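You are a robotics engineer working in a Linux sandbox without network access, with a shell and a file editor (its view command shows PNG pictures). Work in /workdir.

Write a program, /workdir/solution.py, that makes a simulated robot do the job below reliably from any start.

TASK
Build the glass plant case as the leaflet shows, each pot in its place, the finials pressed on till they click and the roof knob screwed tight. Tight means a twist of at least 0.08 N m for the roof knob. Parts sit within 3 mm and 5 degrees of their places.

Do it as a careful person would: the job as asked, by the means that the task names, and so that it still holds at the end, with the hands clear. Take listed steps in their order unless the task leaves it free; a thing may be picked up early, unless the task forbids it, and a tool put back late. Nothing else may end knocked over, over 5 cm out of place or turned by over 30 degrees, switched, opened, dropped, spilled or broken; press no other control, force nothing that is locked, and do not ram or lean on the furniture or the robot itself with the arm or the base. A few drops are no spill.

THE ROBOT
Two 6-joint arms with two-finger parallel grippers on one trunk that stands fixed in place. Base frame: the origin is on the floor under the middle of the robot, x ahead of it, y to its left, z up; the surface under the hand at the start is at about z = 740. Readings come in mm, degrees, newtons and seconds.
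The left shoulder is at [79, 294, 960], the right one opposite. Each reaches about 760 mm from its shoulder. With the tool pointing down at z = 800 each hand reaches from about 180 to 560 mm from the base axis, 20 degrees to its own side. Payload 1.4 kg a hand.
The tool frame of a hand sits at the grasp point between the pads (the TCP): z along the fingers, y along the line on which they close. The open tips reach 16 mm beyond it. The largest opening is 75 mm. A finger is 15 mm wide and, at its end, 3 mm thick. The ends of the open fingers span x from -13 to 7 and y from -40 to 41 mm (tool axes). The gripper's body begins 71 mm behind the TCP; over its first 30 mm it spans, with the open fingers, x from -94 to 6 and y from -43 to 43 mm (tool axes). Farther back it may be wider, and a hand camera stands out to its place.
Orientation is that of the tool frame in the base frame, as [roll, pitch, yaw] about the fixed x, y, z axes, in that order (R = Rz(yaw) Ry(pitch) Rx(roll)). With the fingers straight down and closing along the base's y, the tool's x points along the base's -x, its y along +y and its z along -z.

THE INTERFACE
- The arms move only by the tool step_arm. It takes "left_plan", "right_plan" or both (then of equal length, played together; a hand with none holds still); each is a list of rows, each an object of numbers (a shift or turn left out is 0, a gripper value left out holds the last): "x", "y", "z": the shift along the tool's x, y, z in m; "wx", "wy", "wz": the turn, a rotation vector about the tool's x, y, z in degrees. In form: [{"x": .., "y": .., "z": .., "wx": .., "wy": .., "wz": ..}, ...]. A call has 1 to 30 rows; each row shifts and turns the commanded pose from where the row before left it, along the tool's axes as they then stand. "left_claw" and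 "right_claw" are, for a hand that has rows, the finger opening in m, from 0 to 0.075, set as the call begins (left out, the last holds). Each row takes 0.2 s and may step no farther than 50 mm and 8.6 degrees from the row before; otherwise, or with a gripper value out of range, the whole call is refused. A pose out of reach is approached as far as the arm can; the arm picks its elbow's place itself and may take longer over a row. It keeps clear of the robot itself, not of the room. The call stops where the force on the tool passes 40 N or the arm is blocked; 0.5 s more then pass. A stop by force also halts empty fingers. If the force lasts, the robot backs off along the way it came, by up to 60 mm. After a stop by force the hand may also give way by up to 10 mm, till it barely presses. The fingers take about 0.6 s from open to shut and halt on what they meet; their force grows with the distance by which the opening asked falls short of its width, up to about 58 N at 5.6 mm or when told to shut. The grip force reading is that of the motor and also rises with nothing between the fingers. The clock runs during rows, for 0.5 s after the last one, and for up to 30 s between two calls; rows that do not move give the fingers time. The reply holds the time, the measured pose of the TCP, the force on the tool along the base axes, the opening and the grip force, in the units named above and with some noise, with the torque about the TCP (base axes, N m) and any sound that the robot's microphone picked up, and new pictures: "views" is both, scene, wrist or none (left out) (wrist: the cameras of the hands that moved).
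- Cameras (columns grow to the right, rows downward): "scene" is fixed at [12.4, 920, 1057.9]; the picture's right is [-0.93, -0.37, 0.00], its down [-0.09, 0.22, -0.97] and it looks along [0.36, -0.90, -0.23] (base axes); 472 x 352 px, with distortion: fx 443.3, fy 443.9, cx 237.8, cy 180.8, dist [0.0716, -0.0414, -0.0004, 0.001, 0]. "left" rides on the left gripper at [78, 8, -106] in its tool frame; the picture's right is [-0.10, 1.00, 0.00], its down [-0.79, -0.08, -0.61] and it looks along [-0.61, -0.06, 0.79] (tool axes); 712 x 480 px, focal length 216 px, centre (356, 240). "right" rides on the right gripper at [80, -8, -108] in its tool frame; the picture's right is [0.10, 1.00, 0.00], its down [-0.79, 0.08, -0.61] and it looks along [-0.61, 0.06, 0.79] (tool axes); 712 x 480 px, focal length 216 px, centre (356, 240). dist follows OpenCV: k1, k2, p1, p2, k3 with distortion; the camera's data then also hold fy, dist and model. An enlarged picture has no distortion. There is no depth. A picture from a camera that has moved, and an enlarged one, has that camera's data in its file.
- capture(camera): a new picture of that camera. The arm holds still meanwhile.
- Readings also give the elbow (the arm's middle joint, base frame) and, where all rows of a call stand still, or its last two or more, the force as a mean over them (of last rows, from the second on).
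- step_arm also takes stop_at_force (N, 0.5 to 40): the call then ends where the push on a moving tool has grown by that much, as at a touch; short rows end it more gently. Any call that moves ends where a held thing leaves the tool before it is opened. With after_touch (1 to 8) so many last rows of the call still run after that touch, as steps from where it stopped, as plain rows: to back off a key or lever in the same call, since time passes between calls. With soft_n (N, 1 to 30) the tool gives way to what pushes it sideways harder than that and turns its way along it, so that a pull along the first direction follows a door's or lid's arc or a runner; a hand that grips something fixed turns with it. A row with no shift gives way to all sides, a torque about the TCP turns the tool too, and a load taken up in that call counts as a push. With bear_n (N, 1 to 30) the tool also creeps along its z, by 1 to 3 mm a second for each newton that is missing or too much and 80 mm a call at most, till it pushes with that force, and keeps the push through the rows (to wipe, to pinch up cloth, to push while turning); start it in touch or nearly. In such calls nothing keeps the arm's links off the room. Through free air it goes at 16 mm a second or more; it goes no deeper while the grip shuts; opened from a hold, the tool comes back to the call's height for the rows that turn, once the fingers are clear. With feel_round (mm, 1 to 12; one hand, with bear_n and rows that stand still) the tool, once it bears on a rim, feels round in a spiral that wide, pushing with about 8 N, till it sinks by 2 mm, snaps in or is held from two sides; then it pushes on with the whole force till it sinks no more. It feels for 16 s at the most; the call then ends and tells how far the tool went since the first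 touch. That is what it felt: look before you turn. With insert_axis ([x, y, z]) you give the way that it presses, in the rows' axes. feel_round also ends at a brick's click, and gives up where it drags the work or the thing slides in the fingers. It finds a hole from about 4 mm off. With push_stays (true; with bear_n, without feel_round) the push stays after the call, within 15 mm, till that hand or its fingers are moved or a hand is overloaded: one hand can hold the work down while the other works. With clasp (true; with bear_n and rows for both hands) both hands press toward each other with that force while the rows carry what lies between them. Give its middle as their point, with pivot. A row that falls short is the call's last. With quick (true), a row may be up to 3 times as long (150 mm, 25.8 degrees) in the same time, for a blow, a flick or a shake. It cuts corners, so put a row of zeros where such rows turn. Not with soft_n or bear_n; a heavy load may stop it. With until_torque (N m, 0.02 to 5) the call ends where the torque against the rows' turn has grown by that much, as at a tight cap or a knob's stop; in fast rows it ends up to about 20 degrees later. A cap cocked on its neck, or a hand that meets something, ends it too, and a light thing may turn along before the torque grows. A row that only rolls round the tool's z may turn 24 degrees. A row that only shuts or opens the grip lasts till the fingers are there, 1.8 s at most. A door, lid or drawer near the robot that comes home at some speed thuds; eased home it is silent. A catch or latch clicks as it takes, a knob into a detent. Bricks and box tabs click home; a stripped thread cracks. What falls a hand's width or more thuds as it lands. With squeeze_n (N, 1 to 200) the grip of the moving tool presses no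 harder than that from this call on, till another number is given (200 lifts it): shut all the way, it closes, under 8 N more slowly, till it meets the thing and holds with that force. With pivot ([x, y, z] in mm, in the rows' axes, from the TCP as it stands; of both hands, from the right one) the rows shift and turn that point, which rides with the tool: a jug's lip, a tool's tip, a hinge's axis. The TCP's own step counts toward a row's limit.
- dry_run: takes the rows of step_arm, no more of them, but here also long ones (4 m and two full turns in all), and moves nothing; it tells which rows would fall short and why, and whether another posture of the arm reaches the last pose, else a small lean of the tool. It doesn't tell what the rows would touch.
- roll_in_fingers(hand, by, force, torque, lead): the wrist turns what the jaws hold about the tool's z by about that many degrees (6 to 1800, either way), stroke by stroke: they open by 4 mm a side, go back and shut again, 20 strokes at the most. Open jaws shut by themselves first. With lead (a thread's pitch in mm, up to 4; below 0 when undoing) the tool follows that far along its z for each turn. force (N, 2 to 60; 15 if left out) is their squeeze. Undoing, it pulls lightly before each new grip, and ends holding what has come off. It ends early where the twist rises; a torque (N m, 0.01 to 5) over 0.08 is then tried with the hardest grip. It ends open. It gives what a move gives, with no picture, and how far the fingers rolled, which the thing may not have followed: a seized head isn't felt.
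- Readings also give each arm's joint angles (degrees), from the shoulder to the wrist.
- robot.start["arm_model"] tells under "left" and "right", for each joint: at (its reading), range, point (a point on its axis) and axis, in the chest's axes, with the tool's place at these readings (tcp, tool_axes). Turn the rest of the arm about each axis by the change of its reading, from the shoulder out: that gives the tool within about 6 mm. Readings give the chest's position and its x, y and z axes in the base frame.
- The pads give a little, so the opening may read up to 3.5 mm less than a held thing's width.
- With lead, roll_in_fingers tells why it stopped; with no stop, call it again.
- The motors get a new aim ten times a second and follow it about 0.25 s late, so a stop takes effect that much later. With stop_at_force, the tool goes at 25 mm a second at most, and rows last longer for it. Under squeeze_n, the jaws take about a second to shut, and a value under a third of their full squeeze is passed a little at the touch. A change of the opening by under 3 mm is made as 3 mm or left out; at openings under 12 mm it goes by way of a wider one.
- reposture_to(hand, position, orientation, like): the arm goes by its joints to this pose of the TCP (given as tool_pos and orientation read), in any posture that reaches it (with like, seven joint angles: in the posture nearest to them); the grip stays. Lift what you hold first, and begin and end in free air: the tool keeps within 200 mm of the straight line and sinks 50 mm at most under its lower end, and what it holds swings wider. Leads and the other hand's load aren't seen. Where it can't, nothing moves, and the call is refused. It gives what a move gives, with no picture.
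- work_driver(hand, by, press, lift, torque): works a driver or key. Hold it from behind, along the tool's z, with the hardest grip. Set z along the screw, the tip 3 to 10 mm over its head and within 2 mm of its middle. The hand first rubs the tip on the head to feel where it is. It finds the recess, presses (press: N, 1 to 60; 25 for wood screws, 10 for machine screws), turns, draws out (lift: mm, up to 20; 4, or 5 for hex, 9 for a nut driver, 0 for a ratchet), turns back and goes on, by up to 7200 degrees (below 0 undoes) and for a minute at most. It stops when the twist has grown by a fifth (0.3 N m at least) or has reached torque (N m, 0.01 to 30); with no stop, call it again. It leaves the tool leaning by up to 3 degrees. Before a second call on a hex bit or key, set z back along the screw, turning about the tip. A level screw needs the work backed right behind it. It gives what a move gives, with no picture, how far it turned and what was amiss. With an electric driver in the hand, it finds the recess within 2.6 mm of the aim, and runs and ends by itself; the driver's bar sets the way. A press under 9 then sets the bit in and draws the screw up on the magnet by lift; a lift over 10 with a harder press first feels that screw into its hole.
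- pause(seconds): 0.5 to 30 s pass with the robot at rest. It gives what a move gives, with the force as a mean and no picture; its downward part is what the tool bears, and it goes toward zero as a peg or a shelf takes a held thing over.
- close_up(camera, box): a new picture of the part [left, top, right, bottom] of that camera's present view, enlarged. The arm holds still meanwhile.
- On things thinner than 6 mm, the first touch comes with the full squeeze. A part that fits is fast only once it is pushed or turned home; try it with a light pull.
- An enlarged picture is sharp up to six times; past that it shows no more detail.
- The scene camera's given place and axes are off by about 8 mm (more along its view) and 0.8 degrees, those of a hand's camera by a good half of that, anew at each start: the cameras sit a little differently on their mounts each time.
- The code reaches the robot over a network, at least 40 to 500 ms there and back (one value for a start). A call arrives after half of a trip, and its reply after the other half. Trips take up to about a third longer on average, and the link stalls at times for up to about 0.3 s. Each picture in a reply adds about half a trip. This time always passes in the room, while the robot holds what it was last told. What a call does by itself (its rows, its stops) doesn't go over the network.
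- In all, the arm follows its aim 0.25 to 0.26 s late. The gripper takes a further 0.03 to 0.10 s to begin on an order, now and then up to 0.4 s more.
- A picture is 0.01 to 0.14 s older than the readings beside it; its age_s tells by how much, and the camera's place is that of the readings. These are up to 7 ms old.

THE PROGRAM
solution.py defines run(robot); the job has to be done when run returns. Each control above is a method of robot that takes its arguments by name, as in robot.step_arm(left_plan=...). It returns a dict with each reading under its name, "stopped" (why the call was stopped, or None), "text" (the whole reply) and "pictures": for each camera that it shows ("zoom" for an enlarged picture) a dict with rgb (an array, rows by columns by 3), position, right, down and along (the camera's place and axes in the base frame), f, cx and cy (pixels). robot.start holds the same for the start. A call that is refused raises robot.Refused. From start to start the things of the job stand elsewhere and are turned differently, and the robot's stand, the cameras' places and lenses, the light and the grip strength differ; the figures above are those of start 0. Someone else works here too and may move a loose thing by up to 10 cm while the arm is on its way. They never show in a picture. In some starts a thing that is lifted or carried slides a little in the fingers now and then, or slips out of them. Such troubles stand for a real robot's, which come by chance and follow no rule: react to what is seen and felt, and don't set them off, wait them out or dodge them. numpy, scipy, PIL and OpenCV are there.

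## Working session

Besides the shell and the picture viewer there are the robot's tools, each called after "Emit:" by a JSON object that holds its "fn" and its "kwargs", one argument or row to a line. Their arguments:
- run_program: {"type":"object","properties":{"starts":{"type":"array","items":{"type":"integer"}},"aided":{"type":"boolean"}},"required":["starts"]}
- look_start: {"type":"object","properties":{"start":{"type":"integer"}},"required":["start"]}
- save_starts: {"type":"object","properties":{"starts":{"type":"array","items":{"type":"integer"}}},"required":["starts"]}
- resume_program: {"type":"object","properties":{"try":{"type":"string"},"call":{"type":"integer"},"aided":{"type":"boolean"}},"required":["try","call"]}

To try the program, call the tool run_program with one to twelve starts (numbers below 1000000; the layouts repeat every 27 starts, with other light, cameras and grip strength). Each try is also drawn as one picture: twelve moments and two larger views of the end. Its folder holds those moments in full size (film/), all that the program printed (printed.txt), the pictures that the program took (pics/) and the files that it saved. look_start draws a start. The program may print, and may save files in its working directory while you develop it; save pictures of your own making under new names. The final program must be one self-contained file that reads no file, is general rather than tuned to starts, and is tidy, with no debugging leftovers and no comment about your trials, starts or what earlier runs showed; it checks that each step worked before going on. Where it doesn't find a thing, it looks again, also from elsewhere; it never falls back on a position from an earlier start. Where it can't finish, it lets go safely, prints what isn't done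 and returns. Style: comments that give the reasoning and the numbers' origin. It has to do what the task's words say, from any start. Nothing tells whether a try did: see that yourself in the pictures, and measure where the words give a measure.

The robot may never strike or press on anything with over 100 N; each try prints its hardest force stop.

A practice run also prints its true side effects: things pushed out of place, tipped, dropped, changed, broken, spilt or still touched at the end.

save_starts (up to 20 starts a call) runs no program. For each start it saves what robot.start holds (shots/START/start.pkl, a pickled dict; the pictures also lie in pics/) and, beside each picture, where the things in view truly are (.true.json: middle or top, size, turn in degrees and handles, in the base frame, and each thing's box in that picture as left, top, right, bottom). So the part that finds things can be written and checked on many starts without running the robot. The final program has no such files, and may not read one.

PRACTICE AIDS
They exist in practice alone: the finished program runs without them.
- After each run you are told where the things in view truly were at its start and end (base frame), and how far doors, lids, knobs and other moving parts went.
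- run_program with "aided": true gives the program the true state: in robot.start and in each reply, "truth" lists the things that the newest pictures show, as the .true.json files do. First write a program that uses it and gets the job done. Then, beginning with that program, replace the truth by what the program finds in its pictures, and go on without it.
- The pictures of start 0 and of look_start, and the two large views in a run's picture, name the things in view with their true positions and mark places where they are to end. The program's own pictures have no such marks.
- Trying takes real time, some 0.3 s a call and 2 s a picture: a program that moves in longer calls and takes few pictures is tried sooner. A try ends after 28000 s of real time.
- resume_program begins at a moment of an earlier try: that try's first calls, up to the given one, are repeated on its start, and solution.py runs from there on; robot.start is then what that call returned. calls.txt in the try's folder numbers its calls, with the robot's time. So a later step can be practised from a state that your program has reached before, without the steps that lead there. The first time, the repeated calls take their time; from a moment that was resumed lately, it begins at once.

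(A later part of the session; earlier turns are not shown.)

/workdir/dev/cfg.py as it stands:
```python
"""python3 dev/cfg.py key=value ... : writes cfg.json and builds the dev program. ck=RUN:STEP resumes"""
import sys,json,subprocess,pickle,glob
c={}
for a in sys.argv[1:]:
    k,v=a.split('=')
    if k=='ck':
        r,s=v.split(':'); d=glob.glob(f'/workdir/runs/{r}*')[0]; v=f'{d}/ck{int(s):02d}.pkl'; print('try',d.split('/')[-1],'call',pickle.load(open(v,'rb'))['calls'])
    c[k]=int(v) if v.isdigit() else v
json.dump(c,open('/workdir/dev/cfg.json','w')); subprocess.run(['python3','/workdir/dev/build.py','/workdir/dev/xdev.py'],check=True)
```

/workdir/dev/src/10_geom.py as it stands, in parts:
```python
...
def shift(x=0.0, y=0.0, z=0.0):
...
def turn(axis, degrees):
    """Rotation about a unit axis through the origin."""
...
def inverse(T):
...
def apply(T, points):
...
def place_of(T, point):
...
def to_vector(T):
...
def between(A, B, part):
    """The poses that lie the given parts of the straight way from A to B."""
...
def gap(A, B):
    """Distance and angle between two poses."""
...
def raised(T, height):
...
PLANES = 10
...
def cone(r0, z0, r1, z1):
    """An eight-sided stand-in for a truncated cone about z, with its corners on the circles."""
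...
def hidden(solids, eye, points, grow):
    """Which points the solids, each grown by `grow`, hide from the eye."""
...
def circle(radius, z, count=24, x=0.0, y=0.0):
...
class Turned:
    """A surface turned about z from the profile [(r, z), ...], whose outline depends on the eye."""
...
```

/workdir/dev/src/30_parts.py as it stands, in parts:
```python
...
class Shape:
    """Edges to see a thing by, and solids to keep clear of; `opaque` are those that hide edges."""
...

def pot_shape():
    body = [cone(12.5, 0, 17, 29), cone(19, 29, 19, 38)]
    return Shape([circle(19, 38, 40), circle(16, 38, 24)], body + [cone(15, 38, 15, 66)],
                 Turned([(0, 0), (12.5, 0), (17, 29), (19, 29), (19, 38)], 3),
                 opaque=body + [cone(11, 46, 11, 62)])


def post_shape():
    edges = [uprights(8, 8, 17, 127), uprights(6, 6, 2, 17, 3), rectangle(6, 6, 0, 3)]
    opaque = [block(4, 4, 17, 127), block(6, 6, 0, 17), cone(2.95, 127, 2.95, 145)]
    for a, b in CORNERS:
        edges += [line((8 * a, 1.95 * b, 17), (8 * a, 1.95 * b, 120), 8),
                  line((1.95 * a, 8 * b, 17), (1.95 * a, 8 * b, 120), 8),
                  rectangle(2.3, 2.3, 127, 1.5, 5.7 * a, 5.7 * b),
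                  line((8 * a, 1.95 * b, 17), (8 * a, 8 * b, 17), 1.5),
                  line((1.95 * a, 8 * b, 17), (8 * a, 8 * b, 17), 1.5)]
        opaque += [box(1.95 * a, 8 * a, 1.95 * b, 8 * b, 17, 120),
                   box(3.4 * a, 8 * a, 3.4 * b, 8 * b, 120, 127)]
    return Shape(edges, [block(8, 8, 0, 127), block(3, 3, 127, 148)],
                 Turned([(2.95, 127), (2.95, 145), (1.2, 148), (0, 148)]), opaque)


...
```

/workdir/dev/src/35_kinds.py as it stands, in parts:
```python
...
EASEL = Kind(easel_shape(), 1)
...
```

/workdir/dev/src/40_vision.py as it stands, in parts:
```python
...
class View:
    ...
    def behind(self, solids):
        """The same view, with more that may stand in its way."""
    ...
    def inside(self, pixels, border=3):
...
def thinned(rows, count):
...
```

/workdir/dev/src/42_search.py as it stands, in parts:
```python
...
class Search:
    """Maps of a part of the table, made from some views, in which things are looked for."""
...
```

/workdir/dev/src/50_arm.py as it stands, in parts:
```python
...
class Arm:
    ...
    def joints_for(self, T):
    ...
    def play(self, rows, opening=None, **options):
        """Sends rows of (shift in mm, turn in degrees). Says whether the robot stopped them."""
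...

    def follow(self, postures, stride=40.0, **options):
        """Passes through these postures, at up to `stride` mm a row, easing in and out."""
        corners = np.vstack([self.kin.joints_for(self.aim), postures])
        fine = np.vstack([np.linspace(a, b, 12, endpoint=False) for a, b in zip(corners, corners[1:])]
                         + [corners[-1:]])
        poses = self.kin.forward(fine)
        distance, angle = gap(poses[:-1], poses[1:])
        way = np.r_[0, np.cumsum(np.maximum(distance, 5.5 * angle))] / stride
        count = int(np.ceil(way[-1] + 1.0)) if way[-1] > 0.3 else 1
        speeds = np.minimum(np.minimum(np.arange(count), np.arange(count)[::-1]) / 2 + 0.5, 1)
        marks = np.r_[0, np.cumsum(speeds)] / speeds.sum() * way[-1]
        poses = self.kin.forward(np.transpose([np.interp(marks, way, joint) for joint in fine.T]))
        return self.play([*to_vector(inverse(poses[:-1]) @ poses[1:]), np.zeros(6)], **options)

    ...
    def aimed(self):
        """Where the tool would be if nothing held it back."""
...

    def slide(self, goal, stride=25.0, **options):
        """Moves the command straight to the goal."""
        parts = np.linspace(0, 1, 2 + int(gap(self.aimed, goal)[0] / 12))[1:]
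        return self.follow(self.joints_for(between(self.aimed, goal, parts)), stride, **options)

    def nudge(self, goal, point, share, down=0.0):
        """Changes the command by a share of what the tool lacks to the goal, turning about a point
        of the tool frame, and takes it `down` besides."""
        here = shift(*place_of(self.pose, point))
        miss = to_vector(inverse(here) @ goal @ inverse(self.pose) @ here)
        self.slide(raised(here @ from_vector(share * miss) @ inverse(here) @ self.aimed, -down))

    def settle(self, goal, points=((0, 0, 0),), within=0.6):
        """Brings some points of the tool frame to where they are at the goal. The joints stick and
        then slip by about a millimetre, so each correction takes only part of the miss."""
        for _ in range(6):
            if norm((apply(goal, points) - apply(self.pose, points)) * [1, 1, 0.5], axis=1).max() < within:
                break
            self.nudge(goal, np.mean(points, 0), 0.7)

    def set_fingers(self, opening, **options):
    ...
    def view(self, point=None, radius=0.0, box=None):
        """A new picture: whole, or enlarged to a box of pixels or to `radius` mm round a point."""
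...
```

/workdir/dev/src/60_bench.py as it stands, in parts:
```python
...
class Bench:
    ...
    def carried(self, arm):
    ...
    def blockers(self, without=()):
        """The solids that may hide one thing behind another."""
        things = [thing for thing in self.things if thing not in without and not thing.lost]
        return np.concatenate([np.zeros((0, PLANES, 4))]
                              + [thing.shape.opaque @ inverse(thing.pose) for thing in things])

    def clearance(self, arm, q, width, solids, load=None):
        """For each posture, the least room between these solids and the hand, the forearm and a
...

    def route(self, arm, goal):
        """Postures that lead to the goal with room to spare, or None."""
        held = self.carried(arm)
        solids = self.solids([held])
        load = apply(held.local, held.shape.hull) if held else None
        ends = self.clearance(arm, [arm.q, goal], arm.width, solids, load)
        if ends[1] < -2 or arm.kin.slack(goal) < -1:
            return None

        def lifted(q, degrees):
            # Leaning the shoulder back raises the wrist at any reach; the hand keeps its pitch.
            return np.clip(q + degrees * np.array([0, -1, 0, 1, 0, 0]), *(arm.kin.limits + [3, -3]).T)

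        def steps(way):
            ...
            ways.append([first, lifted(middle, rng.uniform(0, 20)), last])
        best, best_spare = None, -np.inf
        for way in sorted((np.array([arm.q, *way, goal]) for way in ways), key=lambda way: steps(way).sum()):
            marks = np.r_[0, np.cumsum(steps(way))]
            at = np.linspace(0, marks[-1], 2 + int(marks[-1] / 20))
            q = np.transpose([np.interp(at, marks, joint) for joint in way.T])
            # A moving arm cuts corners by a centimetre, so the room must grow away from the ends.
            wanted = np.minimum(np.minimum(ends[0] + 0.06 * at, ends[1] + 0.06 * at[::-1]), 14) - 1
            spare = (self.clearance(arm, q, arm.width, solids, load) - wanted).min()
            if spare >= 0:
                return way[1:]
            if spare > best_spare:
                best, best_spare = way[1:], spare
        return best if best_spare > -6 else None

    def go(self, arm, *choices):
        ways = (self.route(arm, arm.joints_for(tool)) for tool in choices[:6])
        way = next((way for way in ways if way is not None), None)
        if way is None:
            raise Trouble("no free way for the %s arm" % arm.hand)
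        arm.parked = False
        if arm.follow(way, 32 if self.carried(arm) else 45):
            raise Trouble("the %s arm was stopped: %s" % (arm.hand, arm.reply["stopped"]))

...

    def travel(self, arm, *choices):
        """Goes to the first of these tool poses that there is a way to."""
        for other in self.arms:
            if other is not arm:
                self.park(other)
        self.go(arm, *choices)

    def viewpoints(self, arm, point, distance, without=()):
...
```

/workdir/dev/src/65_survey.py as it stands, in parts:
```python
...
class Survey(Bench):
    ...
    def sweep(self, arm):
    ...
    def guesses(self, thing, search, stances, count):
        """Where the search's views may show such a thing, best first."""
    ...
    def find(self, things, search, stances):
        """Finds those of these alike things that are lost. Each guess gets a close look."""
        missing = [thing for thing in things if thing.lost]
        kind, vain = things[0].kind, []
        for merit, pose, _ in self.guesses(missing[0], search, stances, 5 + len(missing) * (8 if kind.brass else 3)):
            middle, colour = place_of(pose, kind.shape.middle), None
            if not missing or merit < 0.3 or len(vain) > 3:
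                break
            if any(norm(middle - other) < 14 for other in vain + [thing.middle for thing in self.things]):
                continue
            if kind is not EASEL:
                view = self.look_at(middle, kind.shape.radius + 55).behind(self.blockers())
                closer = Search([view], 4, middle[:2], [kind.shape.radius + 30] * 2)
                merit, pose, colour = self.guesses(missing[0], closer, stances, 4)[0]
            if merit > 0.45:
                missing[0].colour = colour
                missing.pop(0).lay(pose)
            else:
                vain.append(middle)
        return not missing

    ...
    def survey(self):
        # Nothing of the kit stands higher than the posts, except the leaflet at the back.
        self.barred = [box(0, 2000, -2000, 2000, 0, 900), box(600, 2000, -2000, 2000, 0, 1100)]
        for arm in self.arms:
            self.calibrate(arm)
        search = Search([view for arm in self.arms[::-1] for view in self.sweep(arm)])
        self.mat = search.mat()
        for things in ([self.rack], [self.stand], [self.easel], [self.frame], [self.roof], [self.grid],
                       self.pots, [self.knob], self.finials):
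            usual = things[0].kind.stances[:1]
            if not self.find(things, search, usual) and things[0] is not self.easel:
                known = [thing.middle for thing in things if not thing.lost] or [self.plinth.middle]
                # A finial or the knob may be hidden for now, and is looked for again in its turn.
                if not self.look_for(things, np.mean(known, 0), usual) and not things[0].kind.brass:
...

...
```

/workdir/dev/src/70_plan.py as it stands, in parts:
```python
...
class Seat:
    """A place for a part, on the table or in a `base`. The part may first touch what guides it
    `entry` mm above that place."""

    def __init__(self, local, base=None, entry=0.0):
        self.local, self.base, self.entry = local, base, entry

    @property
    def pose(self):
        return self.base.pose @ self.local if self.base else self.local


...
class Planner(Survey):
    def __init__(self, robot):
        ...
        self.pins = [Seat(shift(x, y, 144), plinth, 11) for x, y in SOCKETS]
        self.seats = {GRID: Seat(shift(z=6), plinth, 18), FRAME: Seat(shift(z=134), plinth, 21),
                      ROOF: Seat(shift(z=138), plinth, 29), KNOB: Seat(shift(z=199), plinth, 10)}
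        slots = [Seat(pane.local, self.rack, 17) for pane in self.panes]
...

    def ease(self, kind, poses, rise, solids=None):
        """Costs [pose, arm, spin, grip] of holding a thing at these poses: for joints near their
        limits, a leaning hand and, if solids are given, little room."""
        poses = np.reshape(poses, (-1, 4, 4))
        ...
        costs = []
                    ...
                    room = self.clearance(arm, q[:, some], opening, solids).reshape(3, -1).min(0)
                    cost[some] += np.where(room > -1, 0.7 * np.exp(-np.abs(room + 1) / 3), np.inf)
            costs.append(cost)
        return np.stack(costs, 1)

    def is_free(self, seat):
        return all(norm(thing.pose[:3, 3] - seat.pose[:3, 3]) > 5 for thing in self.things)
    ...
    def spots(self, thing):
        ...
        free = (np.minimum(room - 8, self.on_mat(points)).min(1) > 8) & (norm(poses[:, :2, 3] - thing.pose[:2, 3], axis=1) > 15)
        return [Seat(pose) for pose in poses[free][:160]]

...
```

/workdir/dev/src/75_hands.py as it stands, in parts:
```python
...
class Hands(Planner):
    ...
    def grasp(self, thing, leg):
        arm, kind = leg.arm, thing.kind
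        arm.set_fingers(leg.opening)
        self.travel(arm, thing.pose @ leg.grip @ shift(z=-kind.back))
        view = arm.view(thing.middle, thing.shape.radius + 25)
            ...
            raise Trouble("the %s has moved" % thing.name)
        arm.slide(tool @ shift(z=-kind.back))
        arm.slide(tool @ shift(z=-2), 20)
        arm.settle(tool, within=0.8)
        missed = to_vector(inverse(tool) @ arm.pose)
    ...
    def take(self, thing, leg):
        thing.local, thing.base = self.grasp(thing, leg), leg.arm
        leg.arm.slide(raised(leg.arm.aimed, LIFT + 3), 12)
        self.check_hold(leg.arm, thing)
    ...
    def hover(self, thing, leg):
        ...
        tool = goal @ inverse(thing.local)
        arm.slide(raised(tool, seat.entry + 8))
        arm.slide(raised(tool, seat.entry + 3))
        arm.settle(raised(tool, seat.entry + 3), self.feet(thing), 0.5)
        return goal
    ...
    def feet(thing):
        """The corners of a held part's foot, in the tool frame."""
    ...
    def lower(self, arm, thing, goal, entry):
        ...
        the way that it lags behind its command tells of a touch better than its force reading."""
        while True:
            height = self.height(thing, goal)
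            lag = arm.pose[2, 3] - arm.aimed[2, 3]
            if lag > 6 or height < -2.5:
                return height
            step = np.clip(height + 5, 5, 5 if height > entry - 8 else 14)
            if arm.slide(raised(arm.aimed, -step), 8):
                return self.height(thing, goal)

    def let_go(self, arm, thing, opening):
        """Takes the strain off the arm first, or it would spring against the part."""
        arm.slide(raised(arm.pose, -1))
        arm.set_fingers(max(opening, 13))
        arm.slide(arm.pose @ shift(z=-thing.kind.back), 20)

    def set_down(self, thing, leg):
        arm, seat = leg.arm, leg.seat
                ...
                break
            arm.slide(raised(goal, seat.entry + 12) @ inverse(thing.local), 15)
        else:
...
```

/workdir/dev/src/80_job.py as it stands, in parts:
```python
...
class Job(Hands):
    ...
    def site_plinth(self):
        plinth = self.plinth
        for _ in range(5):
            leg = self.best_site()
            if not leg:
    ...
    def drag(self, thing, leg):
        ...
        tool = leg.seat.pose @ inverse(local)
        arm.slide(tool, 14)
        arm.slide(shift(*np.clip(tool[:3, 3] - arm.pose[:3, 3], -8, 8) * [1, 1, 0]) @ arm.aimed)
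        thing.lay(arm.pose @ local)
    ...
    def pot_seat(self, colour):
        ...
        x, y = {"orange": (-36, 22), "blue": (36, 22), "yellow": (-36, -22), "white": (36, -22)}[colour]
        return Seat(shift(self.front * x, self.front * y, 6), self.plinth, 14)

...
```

View /workdir/runs/014_start0/film.png

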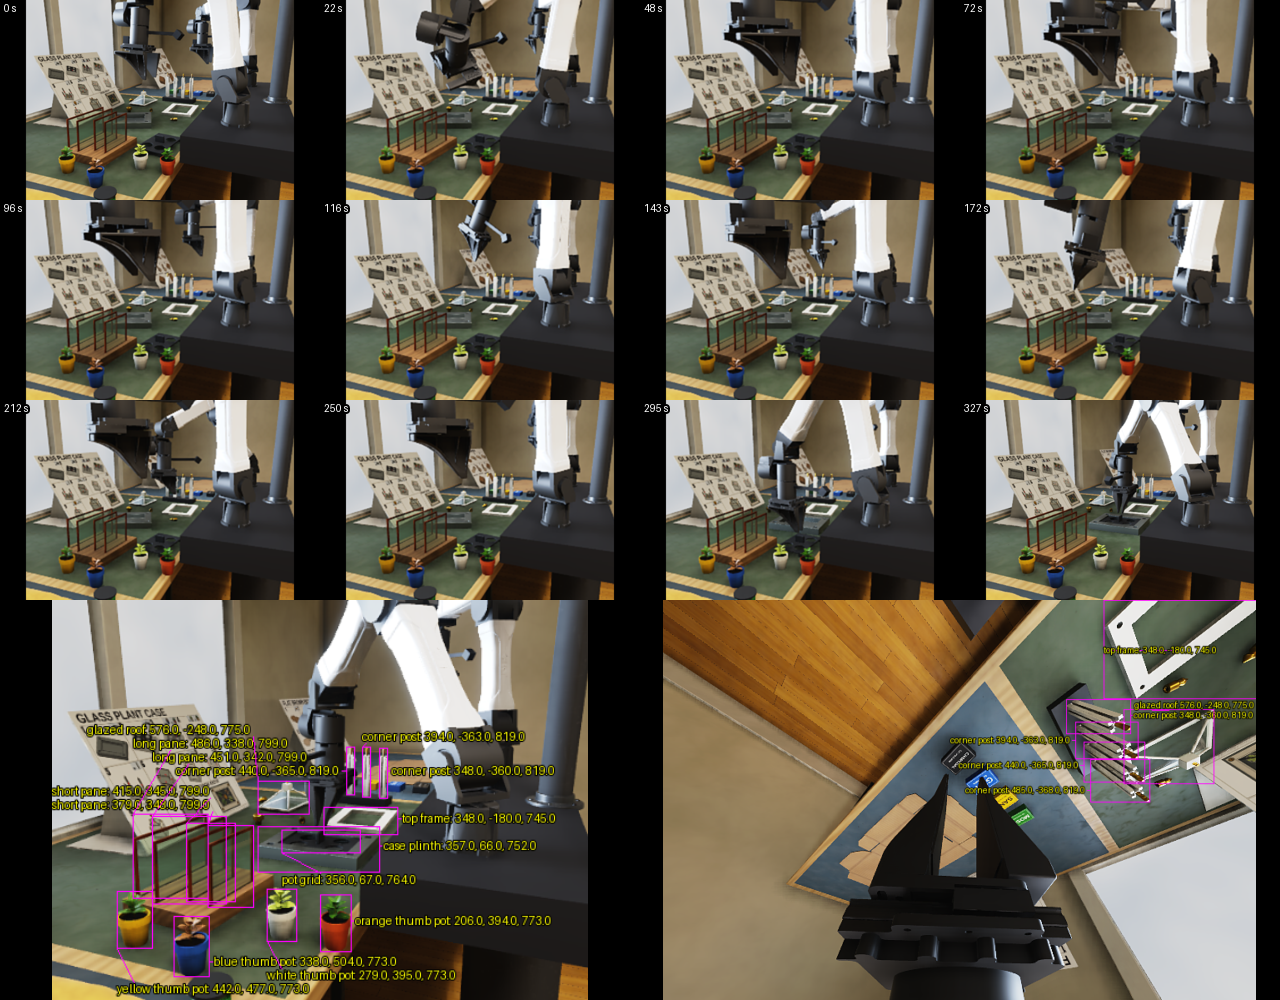

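```bash
cd /workdir && python3 - <<'EOF'
p='dev/src/50_arm.py'; s=open(p).read()
old=s[s.index('    def follow(self'):s.index('    @property\n    def aimed')]
new=old.replace('def follow(self, postures, stride=40.0, **options):','def follow(self, postures, stride=40.0, wait=0, **options):').replace('''easing in and out."""''','''easing in and out, after
        `wait` rows at rest."""''').replace('''        return self.play([*to_vector(inverse(poses[:-1]) @ poses[1:]), np.zeros(6)], **options)''','''        rows = np.pad(to_vector(inverse(poses[:-1]) @ poses[1:]), ((wait, 1), (0, 0)))
        return self.play(rows, **options)''')
s=s.replace(old,new)
old=s[s.index('    def slide(self'):s.index('    def nudge')]
new='''    def slide(self, *goals, stride=25.0, **options):
        """Moves the command straight to each goal in turn."""
        poses = [between(A, B, np.linspace(0, 1, 2 + int(gap(A, B)[0] / 12))[1:])
                 for A, B in zip((self.aimed, *goals), goals)]
        return self.follow(self.joints_for(np.concatenate(poses)), stride, **options)

'''
s=s.replace(old,new)
s=s.replace("for _ in range(6):\n            if norm((apply","for _ in range(5):\n            if norm((apply")
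open(p,'w').write(s)

p='dev/src/60_bench.py'; s=open(p).read()
s=s.replace("def route(self, arm, goal):","def route(self, arm, goal, width):").replace("[arm.q, goal], arm.width,","[arm.q, goal], width,").replace("self.clearance(arm, q, arm.width, solids, load) - wanted","self.clearance(arm, q, width, solids, load) - wanted")
s=s.replace('''    def go(self, arm, *choices):
        ways = (self.route(arm, arm.joints_for(tool)) for tool in choices[:6])''','''    def go(self, arm, *choices, opening=None):
        ways = (self.route(arm, arm.joints_for(tool), opening or arm.width) for tool in choices[:6])''')
s=s.replace("32 if self.carried(arm) else 45):","36 if self.carried(arm) else 46, opening=opening):")
s=s.replace("def travel(self, arm, *choices):","def travel(self, arm, *choices, opening=None):").replace("        self.go(arm, *choices)\n","        self.go(arm, *choices, opening=opening)\n")
open(p,'w').write(s)

p='dev/src/65_survey.py'; s=open(p).read()
s=s.replace("Each guess gets a close look.","A doubtful guess gets a close look.")
s=s.replace("for merit, pose, _ in self.guesses(missing[0]","for merit, pose, colour in self.guesses(missing[0]").replace("middle, colour = place_of(pose, kind.shape.middle), None","middle = place_of(pose, kind.shape.middle)")
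s=s.replace("            if kind is not EASEL:\n","            if merit < 0.7 and kind is not EASEL:\n")
open(p,'w').write(s)

p='dev/src/70_plan.py'; s=open(p).read()
s=s.replace('''    `entry` mm above that place."""

    def __init__(self, local, base=None, entry=0.0):
        self.local, self.base, self.entry = local, base, entry''','''    `entry` mm above that place, and has to be aimed there to within `aim` mm."""

    def __init__(self, local, base=None, entry=0.0, aim=0.7):
        self.local, self.base, self.entry, self.aim = local, base, entry, aim''')
s=s.replace("GRID: Seat(shift(z=6), plinth, 18)","GRID: Seat(shift(z=6), plinth, 18, 1.1)").replace("ROOF: Seat(shift(z=138), plinth, 29)","ROOF: Seat(shift(z=138), plinth, 29, 1.1)")
s=s.replace("return [Seat(pose) for pose in poses[free][:160]]","return [Seat(pose, aim=5) for pose in poses[free][:160]]")
open(p,'w').write(s)

p='dev/src/75_hands.py'; s=open(p).read()
s=s.replace('''        arm.set_fingers(leg.opening)
        self.travel(arm, thing.pose @ leg.grip @ shift(z=-kind.back))''','''        self.travel(arm, thing.pose @ leg.grip @ shift(z=-kind.back), opening=leg.opening)''')
s=s.replace('''        arm.slide(tool @ shift(z=-kind.back))
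        arm.slide(tool @ shift(z=-2), 20)
        arm.settle(tool, within=0.8)''','''        arm.slide(tool @ shift(z=8 - kind.back), tool, stride=20)
        arm.settle(tool, within=1.2)''')
s=s.replace("LIFT + 3), 12)","LIFT + 3), stride=12)")
s=s.replace('''        arm.slide(raised(tool, seat.entry + 8))
        arm.slide(raised(tool, seat.entry + 3))
        arm.settle(raised(tool, seat.entry + 3), self.feet(thing), 0.5)''','''        arm.slide(raised(tool, seat.entry + 3))
        arm.settle(raised(tool, seat.entry + 3), self.feet(thing), seat.aim)''')
old=s[s.index("        while True:\n            height"):s.index("    def set_down")]
new='''        while True:
            height, lag = self.height(thing, goal), arm.pose[2, 3] - arm.aimed[2, 3]
            if lag > 4.5 or height < -2.5:
                return height
            # Short steps till it is well within its guides; a jam then costs 20 N at most.
            step = min(9 if height > entry - 8 else 18, max(height + 5.5 - lag, 3))
            if arm.slide(raised(arm.aimed, -step), stride=9):
                return self.height(thing, goal)

    def let_go(self, arm, thing, opening):
        """Takes the strain off the arm first, or it would spring against the part."""
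        arm.slide(raised(arm.pose, -1))
        arm.slide(arm.pose @ shift(z=-thing.kind.back), stride=20, wait=3, opening=max(opening, 13))

'''
s=s.replace(old,new)
s=s.replace("inverse(thing.local), 15)","inverse(thing.local), stride=15)")
open(p,'w').write(s)

p='dev/src/80_job.py'; s=open(p).read()
s=s.replace("arm.slide(tool, 14)","arm.slide(tool, stride=16)").replace("-8, 8) * [1, 1, 0]) @ arm.aimed)","-25, 25) * [1, 1, 0]) @ arm.aimed, stride=10)")
s=s.replace("self.plinth, 14)","self.plinth, 14, 1.2)")
open(p,'w').write(s)
EOF
python3 dev/cfg.py ck=014:3 until=11 moves=1 keep=1
```

```text
try 014_start0 call 158
```

Emit:
{"fn": "resume_program", "kwargs": {
  "try": "014_start0",
  "call": 158
}}

```text
start 0: the program ran to its end; ended at 334 s after 4 calls; force stops 0; side effects: none; picture: runs/015_start0/film.png
truly, at the start (base frame, mm): case plinth middle [496.0, 80.0, 752.0], turned 24.0 degrees; pot grid middle [286.0, 249.0, 758.0], turned -98.0 degrees; orange thumb pot middle [206.0, 394.0, 773.0], turned 180.0 degrees; blue thumb pot middle [338.0, 504.0, 773.0], turned 42.0 degrees; yellow thumb pot middle [442.0, 477.0, 773.0], turned -97.0 degrees; white thumb pot middle [279.0, 395.0, 773.0], turned 50.0 degrees; corner post middle [348.0, -360.0, 819.0], turned -93.0 degrees; corner post middle [394.0, -363.0, 819.0], turned -93.0 degrees; corner post middle [440.0, -365.0, 819.0], turned -93.0 degrees; corner post middle [485.0, -368.0, 819.0], turned -93.0 degrees; short pane middle [379.0, 348.0, 799.0], turned -95.0 degrees; short pane middle [415.0, 345.0, 799.0], turned -95.0 degrees; long pane middle [451.0, 342.0, 799.0], turned -95.0 degrees; long pane middle [486.0, 338.0, 799.0], turned -95.0 degrees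; top frame middle [348.0, -180.0, 745.0], turned -87.0 degrees; glazed roof middle [576.0, -248.0, 775.0], turned 85.0 degrees
truly, at the end (base frame, mm): case plinth middle [357.0, 66.0, 752.0], turned 0.0 degrees; pot grid middle [356.0, 67.0, 764.0], turned 180.0 degrees; orange thumb pot middle [206.0, 394.0, 773.0], turned 180.0 degrees; blue thumb pot middle [338.0, 504.0, 773.0], turned 42.0 degrees; yellow thumb pot middle [442.0, 477.0, 773.0], turned -97.0 degrees; white thumb pot middle [279.0, 395.0, 773.0], turned 50.0 degrees; corner post middle [348.0, -360.0, 819.0], turned -93.0 degrees; corner post middle [394.0, -363.0, 819.0], turned -93.0 degrees; corner post middle [440.0, -365.0, 819.0], turned -93.0 degrees; corner post middle [485.0, -368.0, 819.0], turned -93.0 degrees; short pane middle [379.0, 348.0, 799.0], turned -95.0 degrees; short pane middle [415.0, 345.0, 799.0], turned -95.0 degrees; long pane middle [451.0, 342.0, 799.0], turned -95.0 degrees; long pane middle [486.0, 338.0, 799.0], turned -95.0 degrees; top frame middle [348.0, -180.0, 745.0], turned -87.0 degrees; glazed roof middle [576.0, -248.0, 775.0], turned 85.0 degrees
step 3 the orange pot call 162 ^^^^^^^^^^^^^^^^^^^^^^^^^^^^^^^^^^^^^^^^
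  File "solution.py", line 1880, in carry
    self.take(thing, leg)
    ~~~~~~~~~^^^^^^^^^^^^
  File "solution.py", line 1790, in take
    thing.local, thing.base = self.grasp(thing, leg), leg.arm
                              ~~~~~~~~~~^^^^^^^^^^^^
  File "solution.py", line 1775, in grasp
    tool = self.see([thing], [view], doubt) @ leg.grip
           ~~~~~~~~^^^^^^^^^^^^^^^^^^^^^^^^
  File "solution.py", line 1995, in g
    try: r=f(self,*a,**k)
           ~^^^^^^^^^^^^^
  File "solution.py", line 1742, in see
    raise Trouble("the %s is not where it was expected" % things[0].name)
<run_path>.Trouble: the orange pot is not where it was expected
```

```bash
cd /workdir; cat runs/015_start0/trace.txt | cut -c1-170
```

```text
[158 214s] STEP 3 the orange pot
[158 214s]  leg orange pot left from [218. 393. 782.] lean 0 to [328.  87. 788.] lean 0 plinth
[159 217s]       mv 11 at [213.68 394.62 877.31] lag [-2.09  0.57 -1.72] rot 0.2 F [ 2.3  0.3 -0.4] w 14.0
[160 218s]   look [218. 393. 759.]
[160 218s]     judge orange pot 0.59 [215.68 394.31 741.86] [0.6  0.26 0.14]
[161 220s]       mv 6 at [215.41 394.83 836.19] lag [-0.26  0.49  2.19] rot 0.1 F [-1.5 -0.9 -0.7] w 52.2
[162 221s]    fit#1 orange pot sh 0.22 n 19 su 1.1 d [-0.29  0.24  1.56  0.02 -0.08  0.  ] sd [0.41 0.21 0.57 0.32 0.31 1.12]
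[162 221s]    fit#2 orange pot sh 0.32 n 28 su 2.8 d [17.43 -7.86  6.75 -1.04 -2.16 -0.13] sd [0.45 0.24 1.04 0.41 0.32 3.34]
[162 221s]    fit#3 orange pot sh 0.17 n 14 su 2.0 d [19.51 -5.82  8.45  2.67 -3.15 -0.96] sd [0.83 0.37 1.04 0.72 0.82 7.8 ]
[162 221s]   TROUBLE the orange pot is not where it was expected
```

View /workdir/runs/015_start0/f001.jpg

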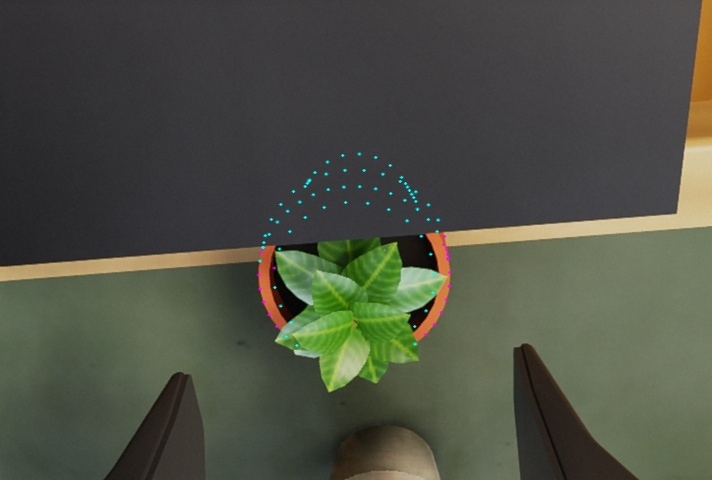

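```bash
cd /workdir && python3 - <<'EOF'
p='dev/src/30_parts.py'; s=open(p).read()
old=s[s.index('def pot_shape'):s.index('def post_shape')]
new='''def pot_shape():
    """The plant's leaves spread as wide as the rim and hide the inside."""
    body = [cone(12.5, 0, 17, 29), cone(19, 29, 19, 38)]
    return Shape([circle(19, 38, 40)], body + [cone(15, 38, 15, 66)],
                 Turned([(0, 0), (12.5, 0), (17, 29), (19, 29), (19, 38)], 2),
                 opaque=body + [cone(17, 44, 14, 56)])


'''
s=s.replace(old,new); open(p,'w').write(s)
p='dev/src/60_bench.py'; s=open(p).read()
s=s.replace('''        return np.concatenate([np.zeros((0, PLANES, 4))]
                              + [thing.shape.opaque''','''        return np.concatenate([self.FIXED[1:]] + [thing.shape.opaque''')
open(p,'w').write(s)
p='dev/src/70_plan.py'; s=open(p).read()
s=s.replace('''limits, a leaning hand and, if solids are given, little room."""''','''limits, a leaning hand and, if solids are given, little room and a blocked view."""''')
s=s.replace('''                    cost[some] += np.where(room > -1, 0.7 * np.exp(-np.abs(room + 1) / 3), np.inf)
''','''                    cost[some] += np.where(room > -1, 0.7 * np.exp(-np.abs(room + 1) / 3), np.inf)
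                    eyes = place_of(path[1][some], arm.model.given_mount[:3, 3])
                    cost[some] += np.mean([hidden(solids, point, eyes, -1)
                                           for point in apply(poses[0], thinned(kind.shape.hull, 7))], 0)
''')
open(p,'w').write(s)
p='dev/src/65_survey.py'; s=open(p).read()
s=s.replace("search = Search([view for arm in self.arms[::-1] for view in self.sweep(arm)])","search = Search([view.behind(self.blockers()) for arm in self.arms[::-1] for view in self.sweep(arm)])")
open(p,'w').write(s)
EOF
python3 dev/cfg.py ck=014:3 until=11 moves=1 keep=1
```

```text
try 014_start0 call 158
```

Emit:
{"fn": "resume_program", "kwargs": {
  "try": "014_start0",
  "call": 158
}}

```text
start 0: the program ran to its end; ended at 663 s after 189 calls; force stops 0; side effects: none; picture: runs/016_start0/film.png
truly, at the start (base frame, mm): case plinth middle [496.0, 80.0, 752.0], turned 24.0 degrees; pot grid middle [286.0, 249.0, 758.0], turned -98.0 degrees; orange thumb pot middle [206.0, 394.0, 773.0], turned 180.0 degrees; blue thumb pot middle [338.0, 504.0, 773.0], turned 42.0 degrees; yellow thumb pot middle [442.0, 477.0, 773.0], turned -97.0 degrees; white thumb pot middle [279.0, 395.0, 773.0], turned 50.0 degrees; corner post middle [348.0, -360.0, 819.0], turned -93.0 degrees; corner post middle [394.0, -363.0, 819.0], turned -93.0 degrees; corner post middle [440.0, -365.0, 819.0], turned -93.0 degrees; corner post middle [485.0, -368.0, 819.0], turned -93.0 degrees; short pane middle [379.0, 348.0, 799.0], turned -95.0 degrees; short pane middle [415.0, 345.0, 799.0], turned -95.0 degrees; long pane middle [451.0, 342.0, 799.0], turned -95.0 degrees; long pane middle [486.0, 338.0, 799.0], turned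 -95.0 degrees; top frame middle [348.0, -180.0, 745.0], turned -87.0 degrees; glazed roof middle [576.0, -248.0, 775.0], turned 85.0 degrees
truly, at the end (base frame, mm): case plinth middle [357.0, 66.0, 752.0], turned 0.0 degrees; pot grid middle [356.0, 66.0, 764.0], turned -180.0 degrees; orange thumb pot middle [319.0, 87.0, 779.0], turned 44.0 degrees; blue thumb pot middle [393.0, 88.0, 779.0], turned 119.0 degrees; yellow thumb pot middle [321.0, 43.0, 779.0], turned 27.0 degrees; white thumb pot middle [393.0, 43.0, 779.0], turned -81.0 degrees; corner post middle [437.0, 121.0, 821.0], turned 0.0 degrees; corner post middle [437.0, 11.0, 821.0], turned -90.0 degrees; corner post middle [277.0, 122.0, 821.0], turned 0.0 degrees; corner post middle [276.0, 12.0, 821.0], turned -1.0 degrees; short pane middle [379.0, 348.0, 799.0], turned -95.0 degrees; short pane middle [415.0, 345.0, 799.0], turned -95.0 degrees; long pane middle [451.0, 342.0, 799.0], turned -95.0 degrees; long pane middle [486.0, 338.0, 799.0], turned -95.0 degrees; top frame middle [348.0, -180.0, 745.0], turned -87.0 degrees; glazed roof middle [576.0, -248.0, 775.0], turned 85.0 degrees
reached step 11 calls 347 real 401 cpu 9
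```

```bash
cd /workdir; grep -v "mv" runs/016_start0/trace.txt | cut -c1-150 | grep -v "look \["; sed -n '/STEP 7/,/STEP 9/p' runs/016_start0/trace.txt | grep mv | cut -c1-120
```

```text
[158 1s] STEP 3 the orange pot
[158 1s]  leg orange pot left from [220. 393. 783.] lean 15 to [326.  85. 789.] lean 15 plinth
[160 6s]     judge orange pot 0.90 [214.33 393.05 742.34] [0.57 0.29 0.14]
[162 8s]    fit#1 orange pot sh 0.95 n 52 su 1.6 d [-0.43  0.62  2.24  0.05  0.05  0.01] sd [0.19 0.2  0.37 0.31 0.29 1.12]
[169 23s]    fit#2 orange pot(held) sh 0.73 n 76 su 1.7 d [ 1.43  1.08  0.39  1.46 -1.98  0.  ] sd [0.18 0.26 0.52 0.41 0.22 0.6 ]
[169 23s]    fit#3 plinth sh 0.76 n 528 su 1.2 d [-0.67  0.46  0.05 -0.21 -0.1   0.16] sd [0.03 0.04 0.07 0.1  0.07 0.03]
[175 33s] STEP 4 the blue pot
[175 33s]  leg blue pot left from [353. 503. 782.] lean 0 to [400.  85. 788.] lean 0 plinth
[177 38s]     judge blue pot 0.74 [350.06 503.09 741.17] [0.18 0.3  0.51]
[179 41s]    fit#4 blue pot sh 0.76 n 59 su 1.0 d [-0.83  0.82  1.01  0.04  0.13  0.02] sd [0.19 0.17 0.53 0.23 0.21 1.12]
[186 57s]    fit#5 blue pot(held) sh 0.72 n 97 su 1.3 d [-0.36 -0.03  0.53 -0.62  0.96  0.  ] sd [0.27 0.23 0.76 0.2  0.2  0.6 ]
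[186 57s]    fit#6 plinth sh 0.68 n 452 su 2.1 d [-0.69 -0.54 -0.15 -0.28 -0.52  0.22] sd [0.04 0.04 0.08 0.11 0.07 0.04]
[194 76s] STEP 5 the yellow pot
[194 76s]  leg yellow pot left from [455. 476. 782.] lean 0 to [327.  43. 788.] lean 0 plinth
[196 80s]     judge yellow pot 0.70 [455.49 473.53 741.46] [0.5  0.41 0.09]
[198 83s]    fit#7 yellow pot sh 0.65 n 55 su 0.9 d [-0.61  1.26  1.04  0.09 -0.06  0.02] sd [0.17 0.24 0.57 0.26 0.27 1.12]
[209 108s]    fit#8 yellow pot(held) sh 0.58 n 80 su 1.4 d [ 0.56  0.98  0.91  1.47 -0.7   0.01] sd [0.12 0.3  0.59 0.29 0.21 0.6 ]
[209 108s]    fit#9 plinth sh 0.71 n 507 su 1.1 d [0.9  1.48 0.05 0.23 0.05 0.36] sd [0.03 0.04 0.07 0.09 0.06 0.04]
[216 119s] STEP 6 the white pot
[216 119s]  leg white pot left from [291. 393. 782.] lean 0 to [399.  41. 788.] lean 0 plinth
[218 124s]     judge white pot 0.70 [290.44 393.51 741.9 ] [0.34 0.34 0.32]
[220 126s]    fit#10 white pot sh 0.70 n 55 su 1.3 d [-0.37 -0.93  1.48 -0.18  0.11 -0.01] sd [0.2  0.22 0.49 0.28 0.28 1.12]
[227 143s]    fit#11 white pot(held) sh 0.57 n 78 su 2.4 d [ 0.37  1.16  1.27  2.19  0.1  -0.  ] sd [0.19 0.28 0.57 0.3  0.25 0.6 ]
[227 143s]    fit#12 plinth sh 0.64 n 499 su 1.2 d [-0.27  0.52  0.41  0.29 -0.17  0.28] sd [0.03 0.05 0.07 0.08 0.06 0.04]
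[234 159s] STEP 7 the posts
[234 159s]  leg post right from [ 351. -364.  857.] lean 36 to [445. 118. 859.] lean 36 plinth
[237 167s]     judge post stand 0.87 [ 419.78 -367.82  742.71] None
[239 170s]    fit#13 post sh 0.94 n 218 su 2.0 d [ 1.61 -1.69  3.35 -0.39 -0.   -0.16] sd [0.35 0.1  0.46 0.06 0.38 0.38]
[247 186s]    fit#14 post(held) sh 0.77 n 327 su 2.2 d [ 0.62 -1.17 -0.48  0.52 -0.22 -0.53] sd [0.23 0.08 0.19 0.06 0.34 0.33]
[247 186s]    fit#15 plinth sh 0.64 n 317 su 3.4 d [ 2.32 -0.2   2.89  0.27  0.56  0.76] sd [0.09 0.13 0.19 0.1  0.12 0.09]
[259 206s] STEP 8 the posts
[259 206s]  leg post right from [ 397. -366.  857.] lean 24 to [443.   8. 859.] lean 24 plinth
[261 209s]     judge post stand 0.72 [ 424.21 -369.07  738.84] None
[263 211s]    fit#16 post sh 0.95 n 220 su 2.8 d [-3.41 -0.57  3.2  -0.35 -0.21  0.04] sd [0.33 0.1  0.6  0.06 0.26 0.37]
[270 228s]    fit#17 post(held) sh 0.95 n 393 su 0.8 d [ 0.23 -0.47  0.39 -0.21 -0.31  0.29] sd [0.2  0.07 0.22 0.05 0.22 0.3 ]
[270 228s]    fit#18 plinth sh 0.78 n 754 su 2.4 d [ 2.49 -2.25  0.65  0.23 -0.23  0.44] sd [0.09 0.1  0.14 0.09 0.08 0.06]
[277 246s] STEP 9 the posts
[277 246s]  leg post right from [ 447. -371.  857.] lean 24 to [285. 120. 859.] lean 24 plinth
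[279 250s]     judge post stand 0.86 [ 423.94 -368.46  741.1 ] None
[281 252s]    fit#19 post sh 0.96 n 222 su 2.3 d [ 0.15 -1.75  3.14 -0.46 -1.27 -0.95] sd [0.4  0.1  0.62 0.06 0.27 0.37]
[288 272s]    fit#20 post(held) sh 0.80 n 323 su 1.8 d [-0.35 -1.93 -0.95 -1.41  0.1   0.59] sd [0.26 0.08 0.22 0.05 0.24 0.35]
[288 272s]    fit#21 plinth sh 0.68 n 500 su 1.5 d [ 0.94  1.6  -0.47  0.26  0.23  0.29] sd [0.07 0.09 0.14 0.07 0.09 0.05]
[300 301s] STEP 10 the posts
[300 301s]  leg post right from [ 493. -373.  857.] lean 12 to [283.  10. 859.] lean 12 plinth
[302 305s]     judge post stand 0.86 [ 422.73 -368.84  740.  ] None
[304 308s]    fit#22 post sh 0.95 n 220 su 2.5 d [-1.41  0.94  3.43 -0.33 -0.17  0.66] sd [0.32 0.1  0.73 0.06 0.2  0.38]
[311 321s]    fit#23 post(held) sh 0.79 n 304 su 2.2 d [ 0.08  0.57 -0.92 -0.08 -0.2   1.05] sd [0.21 0.07 0.33 0.05 0.16 0.29]
[311 322s]    fit#24 plinth sh 0.74 n 1335 su 1.7 d [ 1.01  1.23 -0.39  0.08  0.31  0.18] sd [0.05 0.07 0.1  0.06 0.05 0.03]
[319 337s]    fit#25 post(held) sh 0.83 n 324 su 0.8 d [-0.18  0.18 -0.38 -0.13  0.08  0.34] sd [0.22 0.07 0.33 0.04 0.16 0.28]
[319 337s]    fit#26 plinth sh 0.74 n 1317 su 1.6 d [ 0.91  1.47 -0.18  0.09  0.29  0.16] sd [0.05 0.07 0.1  0.06 0.05 0.03]
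[327 356s]    fit#27 post(held) sh 0.86 n 328 su 0.4 d [-0.48 -0.08 -0.01 -0.08  0.26 -0.02] sd [0.22 0.07 0.33 0.04 0.17 0.28]
[327 356s]    fit#28 plinth sh 0.74 n 1288 su 1.6 d [ 0.16  2.11 -0.21  0.08  0.29  0.31] sd [0.06 0.08 0.1  0.06 0.05 0.04]
[336 375s]    fit#29 post(held) sh 0.83 n 318 su 0.2 d [-0.11  0.11  0.02  0.02  0.07 -0.1 ] sd [0.23 0.07 0.33 0.04 0.17 0.27]
[336 375s]    fit#30 plinth sh 0.73 n 1266 su 1.3 d [ 0.44  1.81 -0.34  0.12  0.2   0.26] sd [0.06 0.08 0.1  0.06 0.06 0.04]
[347 401s] STEP 11 the panes
[235 163s]       mv 16 at [ 225.04  509.27 1007.43] lag [ 0.02 -0.79 -2.58] rot 0.1 F [-0.2 -1.2 -0.9] w 45.4
[236 165s]       mv 9 at [ 377.65 -335.76  924.4 ] lag [-1.    0.82 -0.69] rot 0.3 F [ 2.7 -0.1  0.3] w 22.7
[238 169s]       mv 15 at [ 313.51 -358.89  906.35] lag [-1.02  1.68 -0.79] rot 0.2 F [-2.3  1.6 -1.8] w 29.9
[240 172s]       mv 6 at [ 351.4  -362.58  860.25] lag [-1.08  1.39 -0.11] rot 0.3 F [-0.7 -0.4  1.7] w 29.9
[241 173s]       mv 2 at [ 351.9  -362.69  860.05] lag [-1.33  2.27 -0.37] rot 0.4 F [-2.3  0.7  0.8] w 29.9
[242 174s]       mv 2 at [ 352.7  -363.1   859.55] lag [-0.93  2.76 -1.08] rot 0.6 F [-1.4 -0.1  0.4] w 29.9
[243 176s]       mv 1 at [ 353.48 -363.61  859.67] lag [-0.15  2.25 -0.96] rot 0.3 F [-0.1 -0.8  2.3] w 15.1
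[244 178s]       mv 5 at [ 352.68 -365.63  888.76] lag [-0.92  0.22 -0.87] rot 0.4 F [ 1.3  0.7 -2. ] w 15.1
[245 182s]       mv 19 at [442.62 116.31 886.53] lag [-2.08 -1.44 -0.74] rot 0.4 F [-3.8 -1.8 -1.2] w 15.1
[248 188s]       mv 3 at [446.03 119.97 881.26] lag [-1.18 -0.3   0.19] rot 0.7 F [-2.6 -2.4 -1.6] w 15.1
[249 189s]       mv 2 at [446.22 120.02 878.95] lag [-1.79 -0.46 -2.01] rot 0.4 F [-0.7 -0.2 -0.8] w 15.1
[250 190s]       mv 2 at [446.32 120.24 880.15] lag [-2.37 -0.42 -2.31] rot 0.3 F [-1.8 -0.6 -1.8] w 15.1
[251 192s]       mv 2 at [447.73 121.55 882.05] lag [-1.57  0.88 -1.07] rot 0.2 F [-2.7 -2.2 -1.1] w 15.1
[252 193s]       mv 2 at [447.73 121.55 882.05] lag [-1.19  1.78 -0.4 ] rot 0.3 F [-1.  -0.2 -0.3] w 15.1
[253 195s]       mv 2 at [446.95 120.08 881.52] lag [-1.6   1.2  -0.26] rot 0.4 F [-5.8 -5.4 -2.6] w 15.1
[254 197s]       mv 3 at [448.15 119.54 873.03] lag [-0.38  0.68  0.23] rot 0.4 F [1.6 2.8 0.1] w 15.1
[255 199s]       mv 3 at [447.66 119.91 863.21] lag [-0.86  1.06 -0.62] rot 0.4 F [-1.6 -2.2 -0.9] w 15.1
[256 201s]       mv 3 at [446.86 120.07 859.21] lag [-1.64  1.23  3.66] rot 0.5 F [2.2 1.4 6.3] w 15.1
[257 203s]       mv 3 at [445.95 120.36 858.41] lag [-2.54  1.53  5.83] rot 0.5 F [ 1.  -0.6  8.6] w 15.1
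[258 204s]       mv 2 at [445.55 120.57 859.31] lag [-0.39  0.23  1.87] rot 0.1 F [-1.5 -3.8  3.8] w 15.1
[259 206s]       mv 9 at [446.78  84.1  908.26] lag [-0.1  -0.47 -1.54] rot 0.3 F [ 1.   2.7 -0.3] w 24.5
[260 208s]       mv 13 at [ 351.31 -364.82  916.49] lag [-0.82  2.28 -3.26] rot 0.1 F [ 1.8 -0.3 -0.3] w 24.5
[262 210s]       mv 6 at [ 375.51 -364.23  912.6 ] lag [-0.63  1.3  -1.04] rot 0.3 F [ 4.1 -0.1  0.3] w 30.2
[264 213s]       mv 5 at [ 397.04 -363.72  859.83] lag [-0.43  3.48 -0.38] rot 0.3 F [-2.2 -0.9 -0.3] w 30.2
[265 214s]       mv 2 at [ 397.77 -367.25  860.58] lag [0.02 2.39 0.1 ] rot 0.2 F [ 2.2 -0.3 -1.2] w 30.2
[266 216s]       mv 1 at [ 397.57 -367.25  860.18] lag [-0.18  2.39 -0.3 ] rot 0.2 F [-0.8  1.  -0.2] w 15.1
[267 219s]       mv 5 at [ 395.97 -368.45  888.84] lag [-1.75  1.18 -0.64] rot 0.3 F [ 0.4  0.8 -2.3] w 15.1
[268 225s]       mv 14 at [441.81   7.91 886.28] lag [-1.3   0.26 -2.13] rot 0.4 F [-2.5 -3.3 -0.7] w 15.1
[271 230s]       mv 3 at [443.81   6.55 877.32] lag [-2.12  0.93 -2.43] rot 0.2 F [-0.4 -0.1  0.2] w 15.1
[272 232s]       mv 2 at [446.     6.13 879.03] lag [-1.41  1.17 -2.42] rot 0.2 F [-2.7 -1.9 -1.2] w 15.1
[273 235s]       mv 3 at [445.6    5.74 871.13] lag [-1.78  0.79 -1.35] rot 0.3 F [0.3 0.  0. ] w 15.1
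[274 237s]       mv 3 at [445.42   6.74 863.1 ] lag [-1.94  1.81 -0.41] rot 0.4 F [-0.4  0.   0.2] w 15.1
[275 240s]       mv 4 at [446.01   5.57 859.04] lag [-1.34  0.65  4.79] rot 0.3 F [ 1.3  2.1 10.3] w 15.1
[276 242s]       mv 2 at [444.52   6.91 859.82] lag [-1.48  1.35  1.76] rot 0.2 F [-1.  -0.7  1.6] w 15.1
[277 246s]       mv 9 at [417.89   6.55 913.21] lag [-1.32 -0.16 -3.24] rot 0.3 F [-0.4 -0.6 -1.3] w 24.5
```

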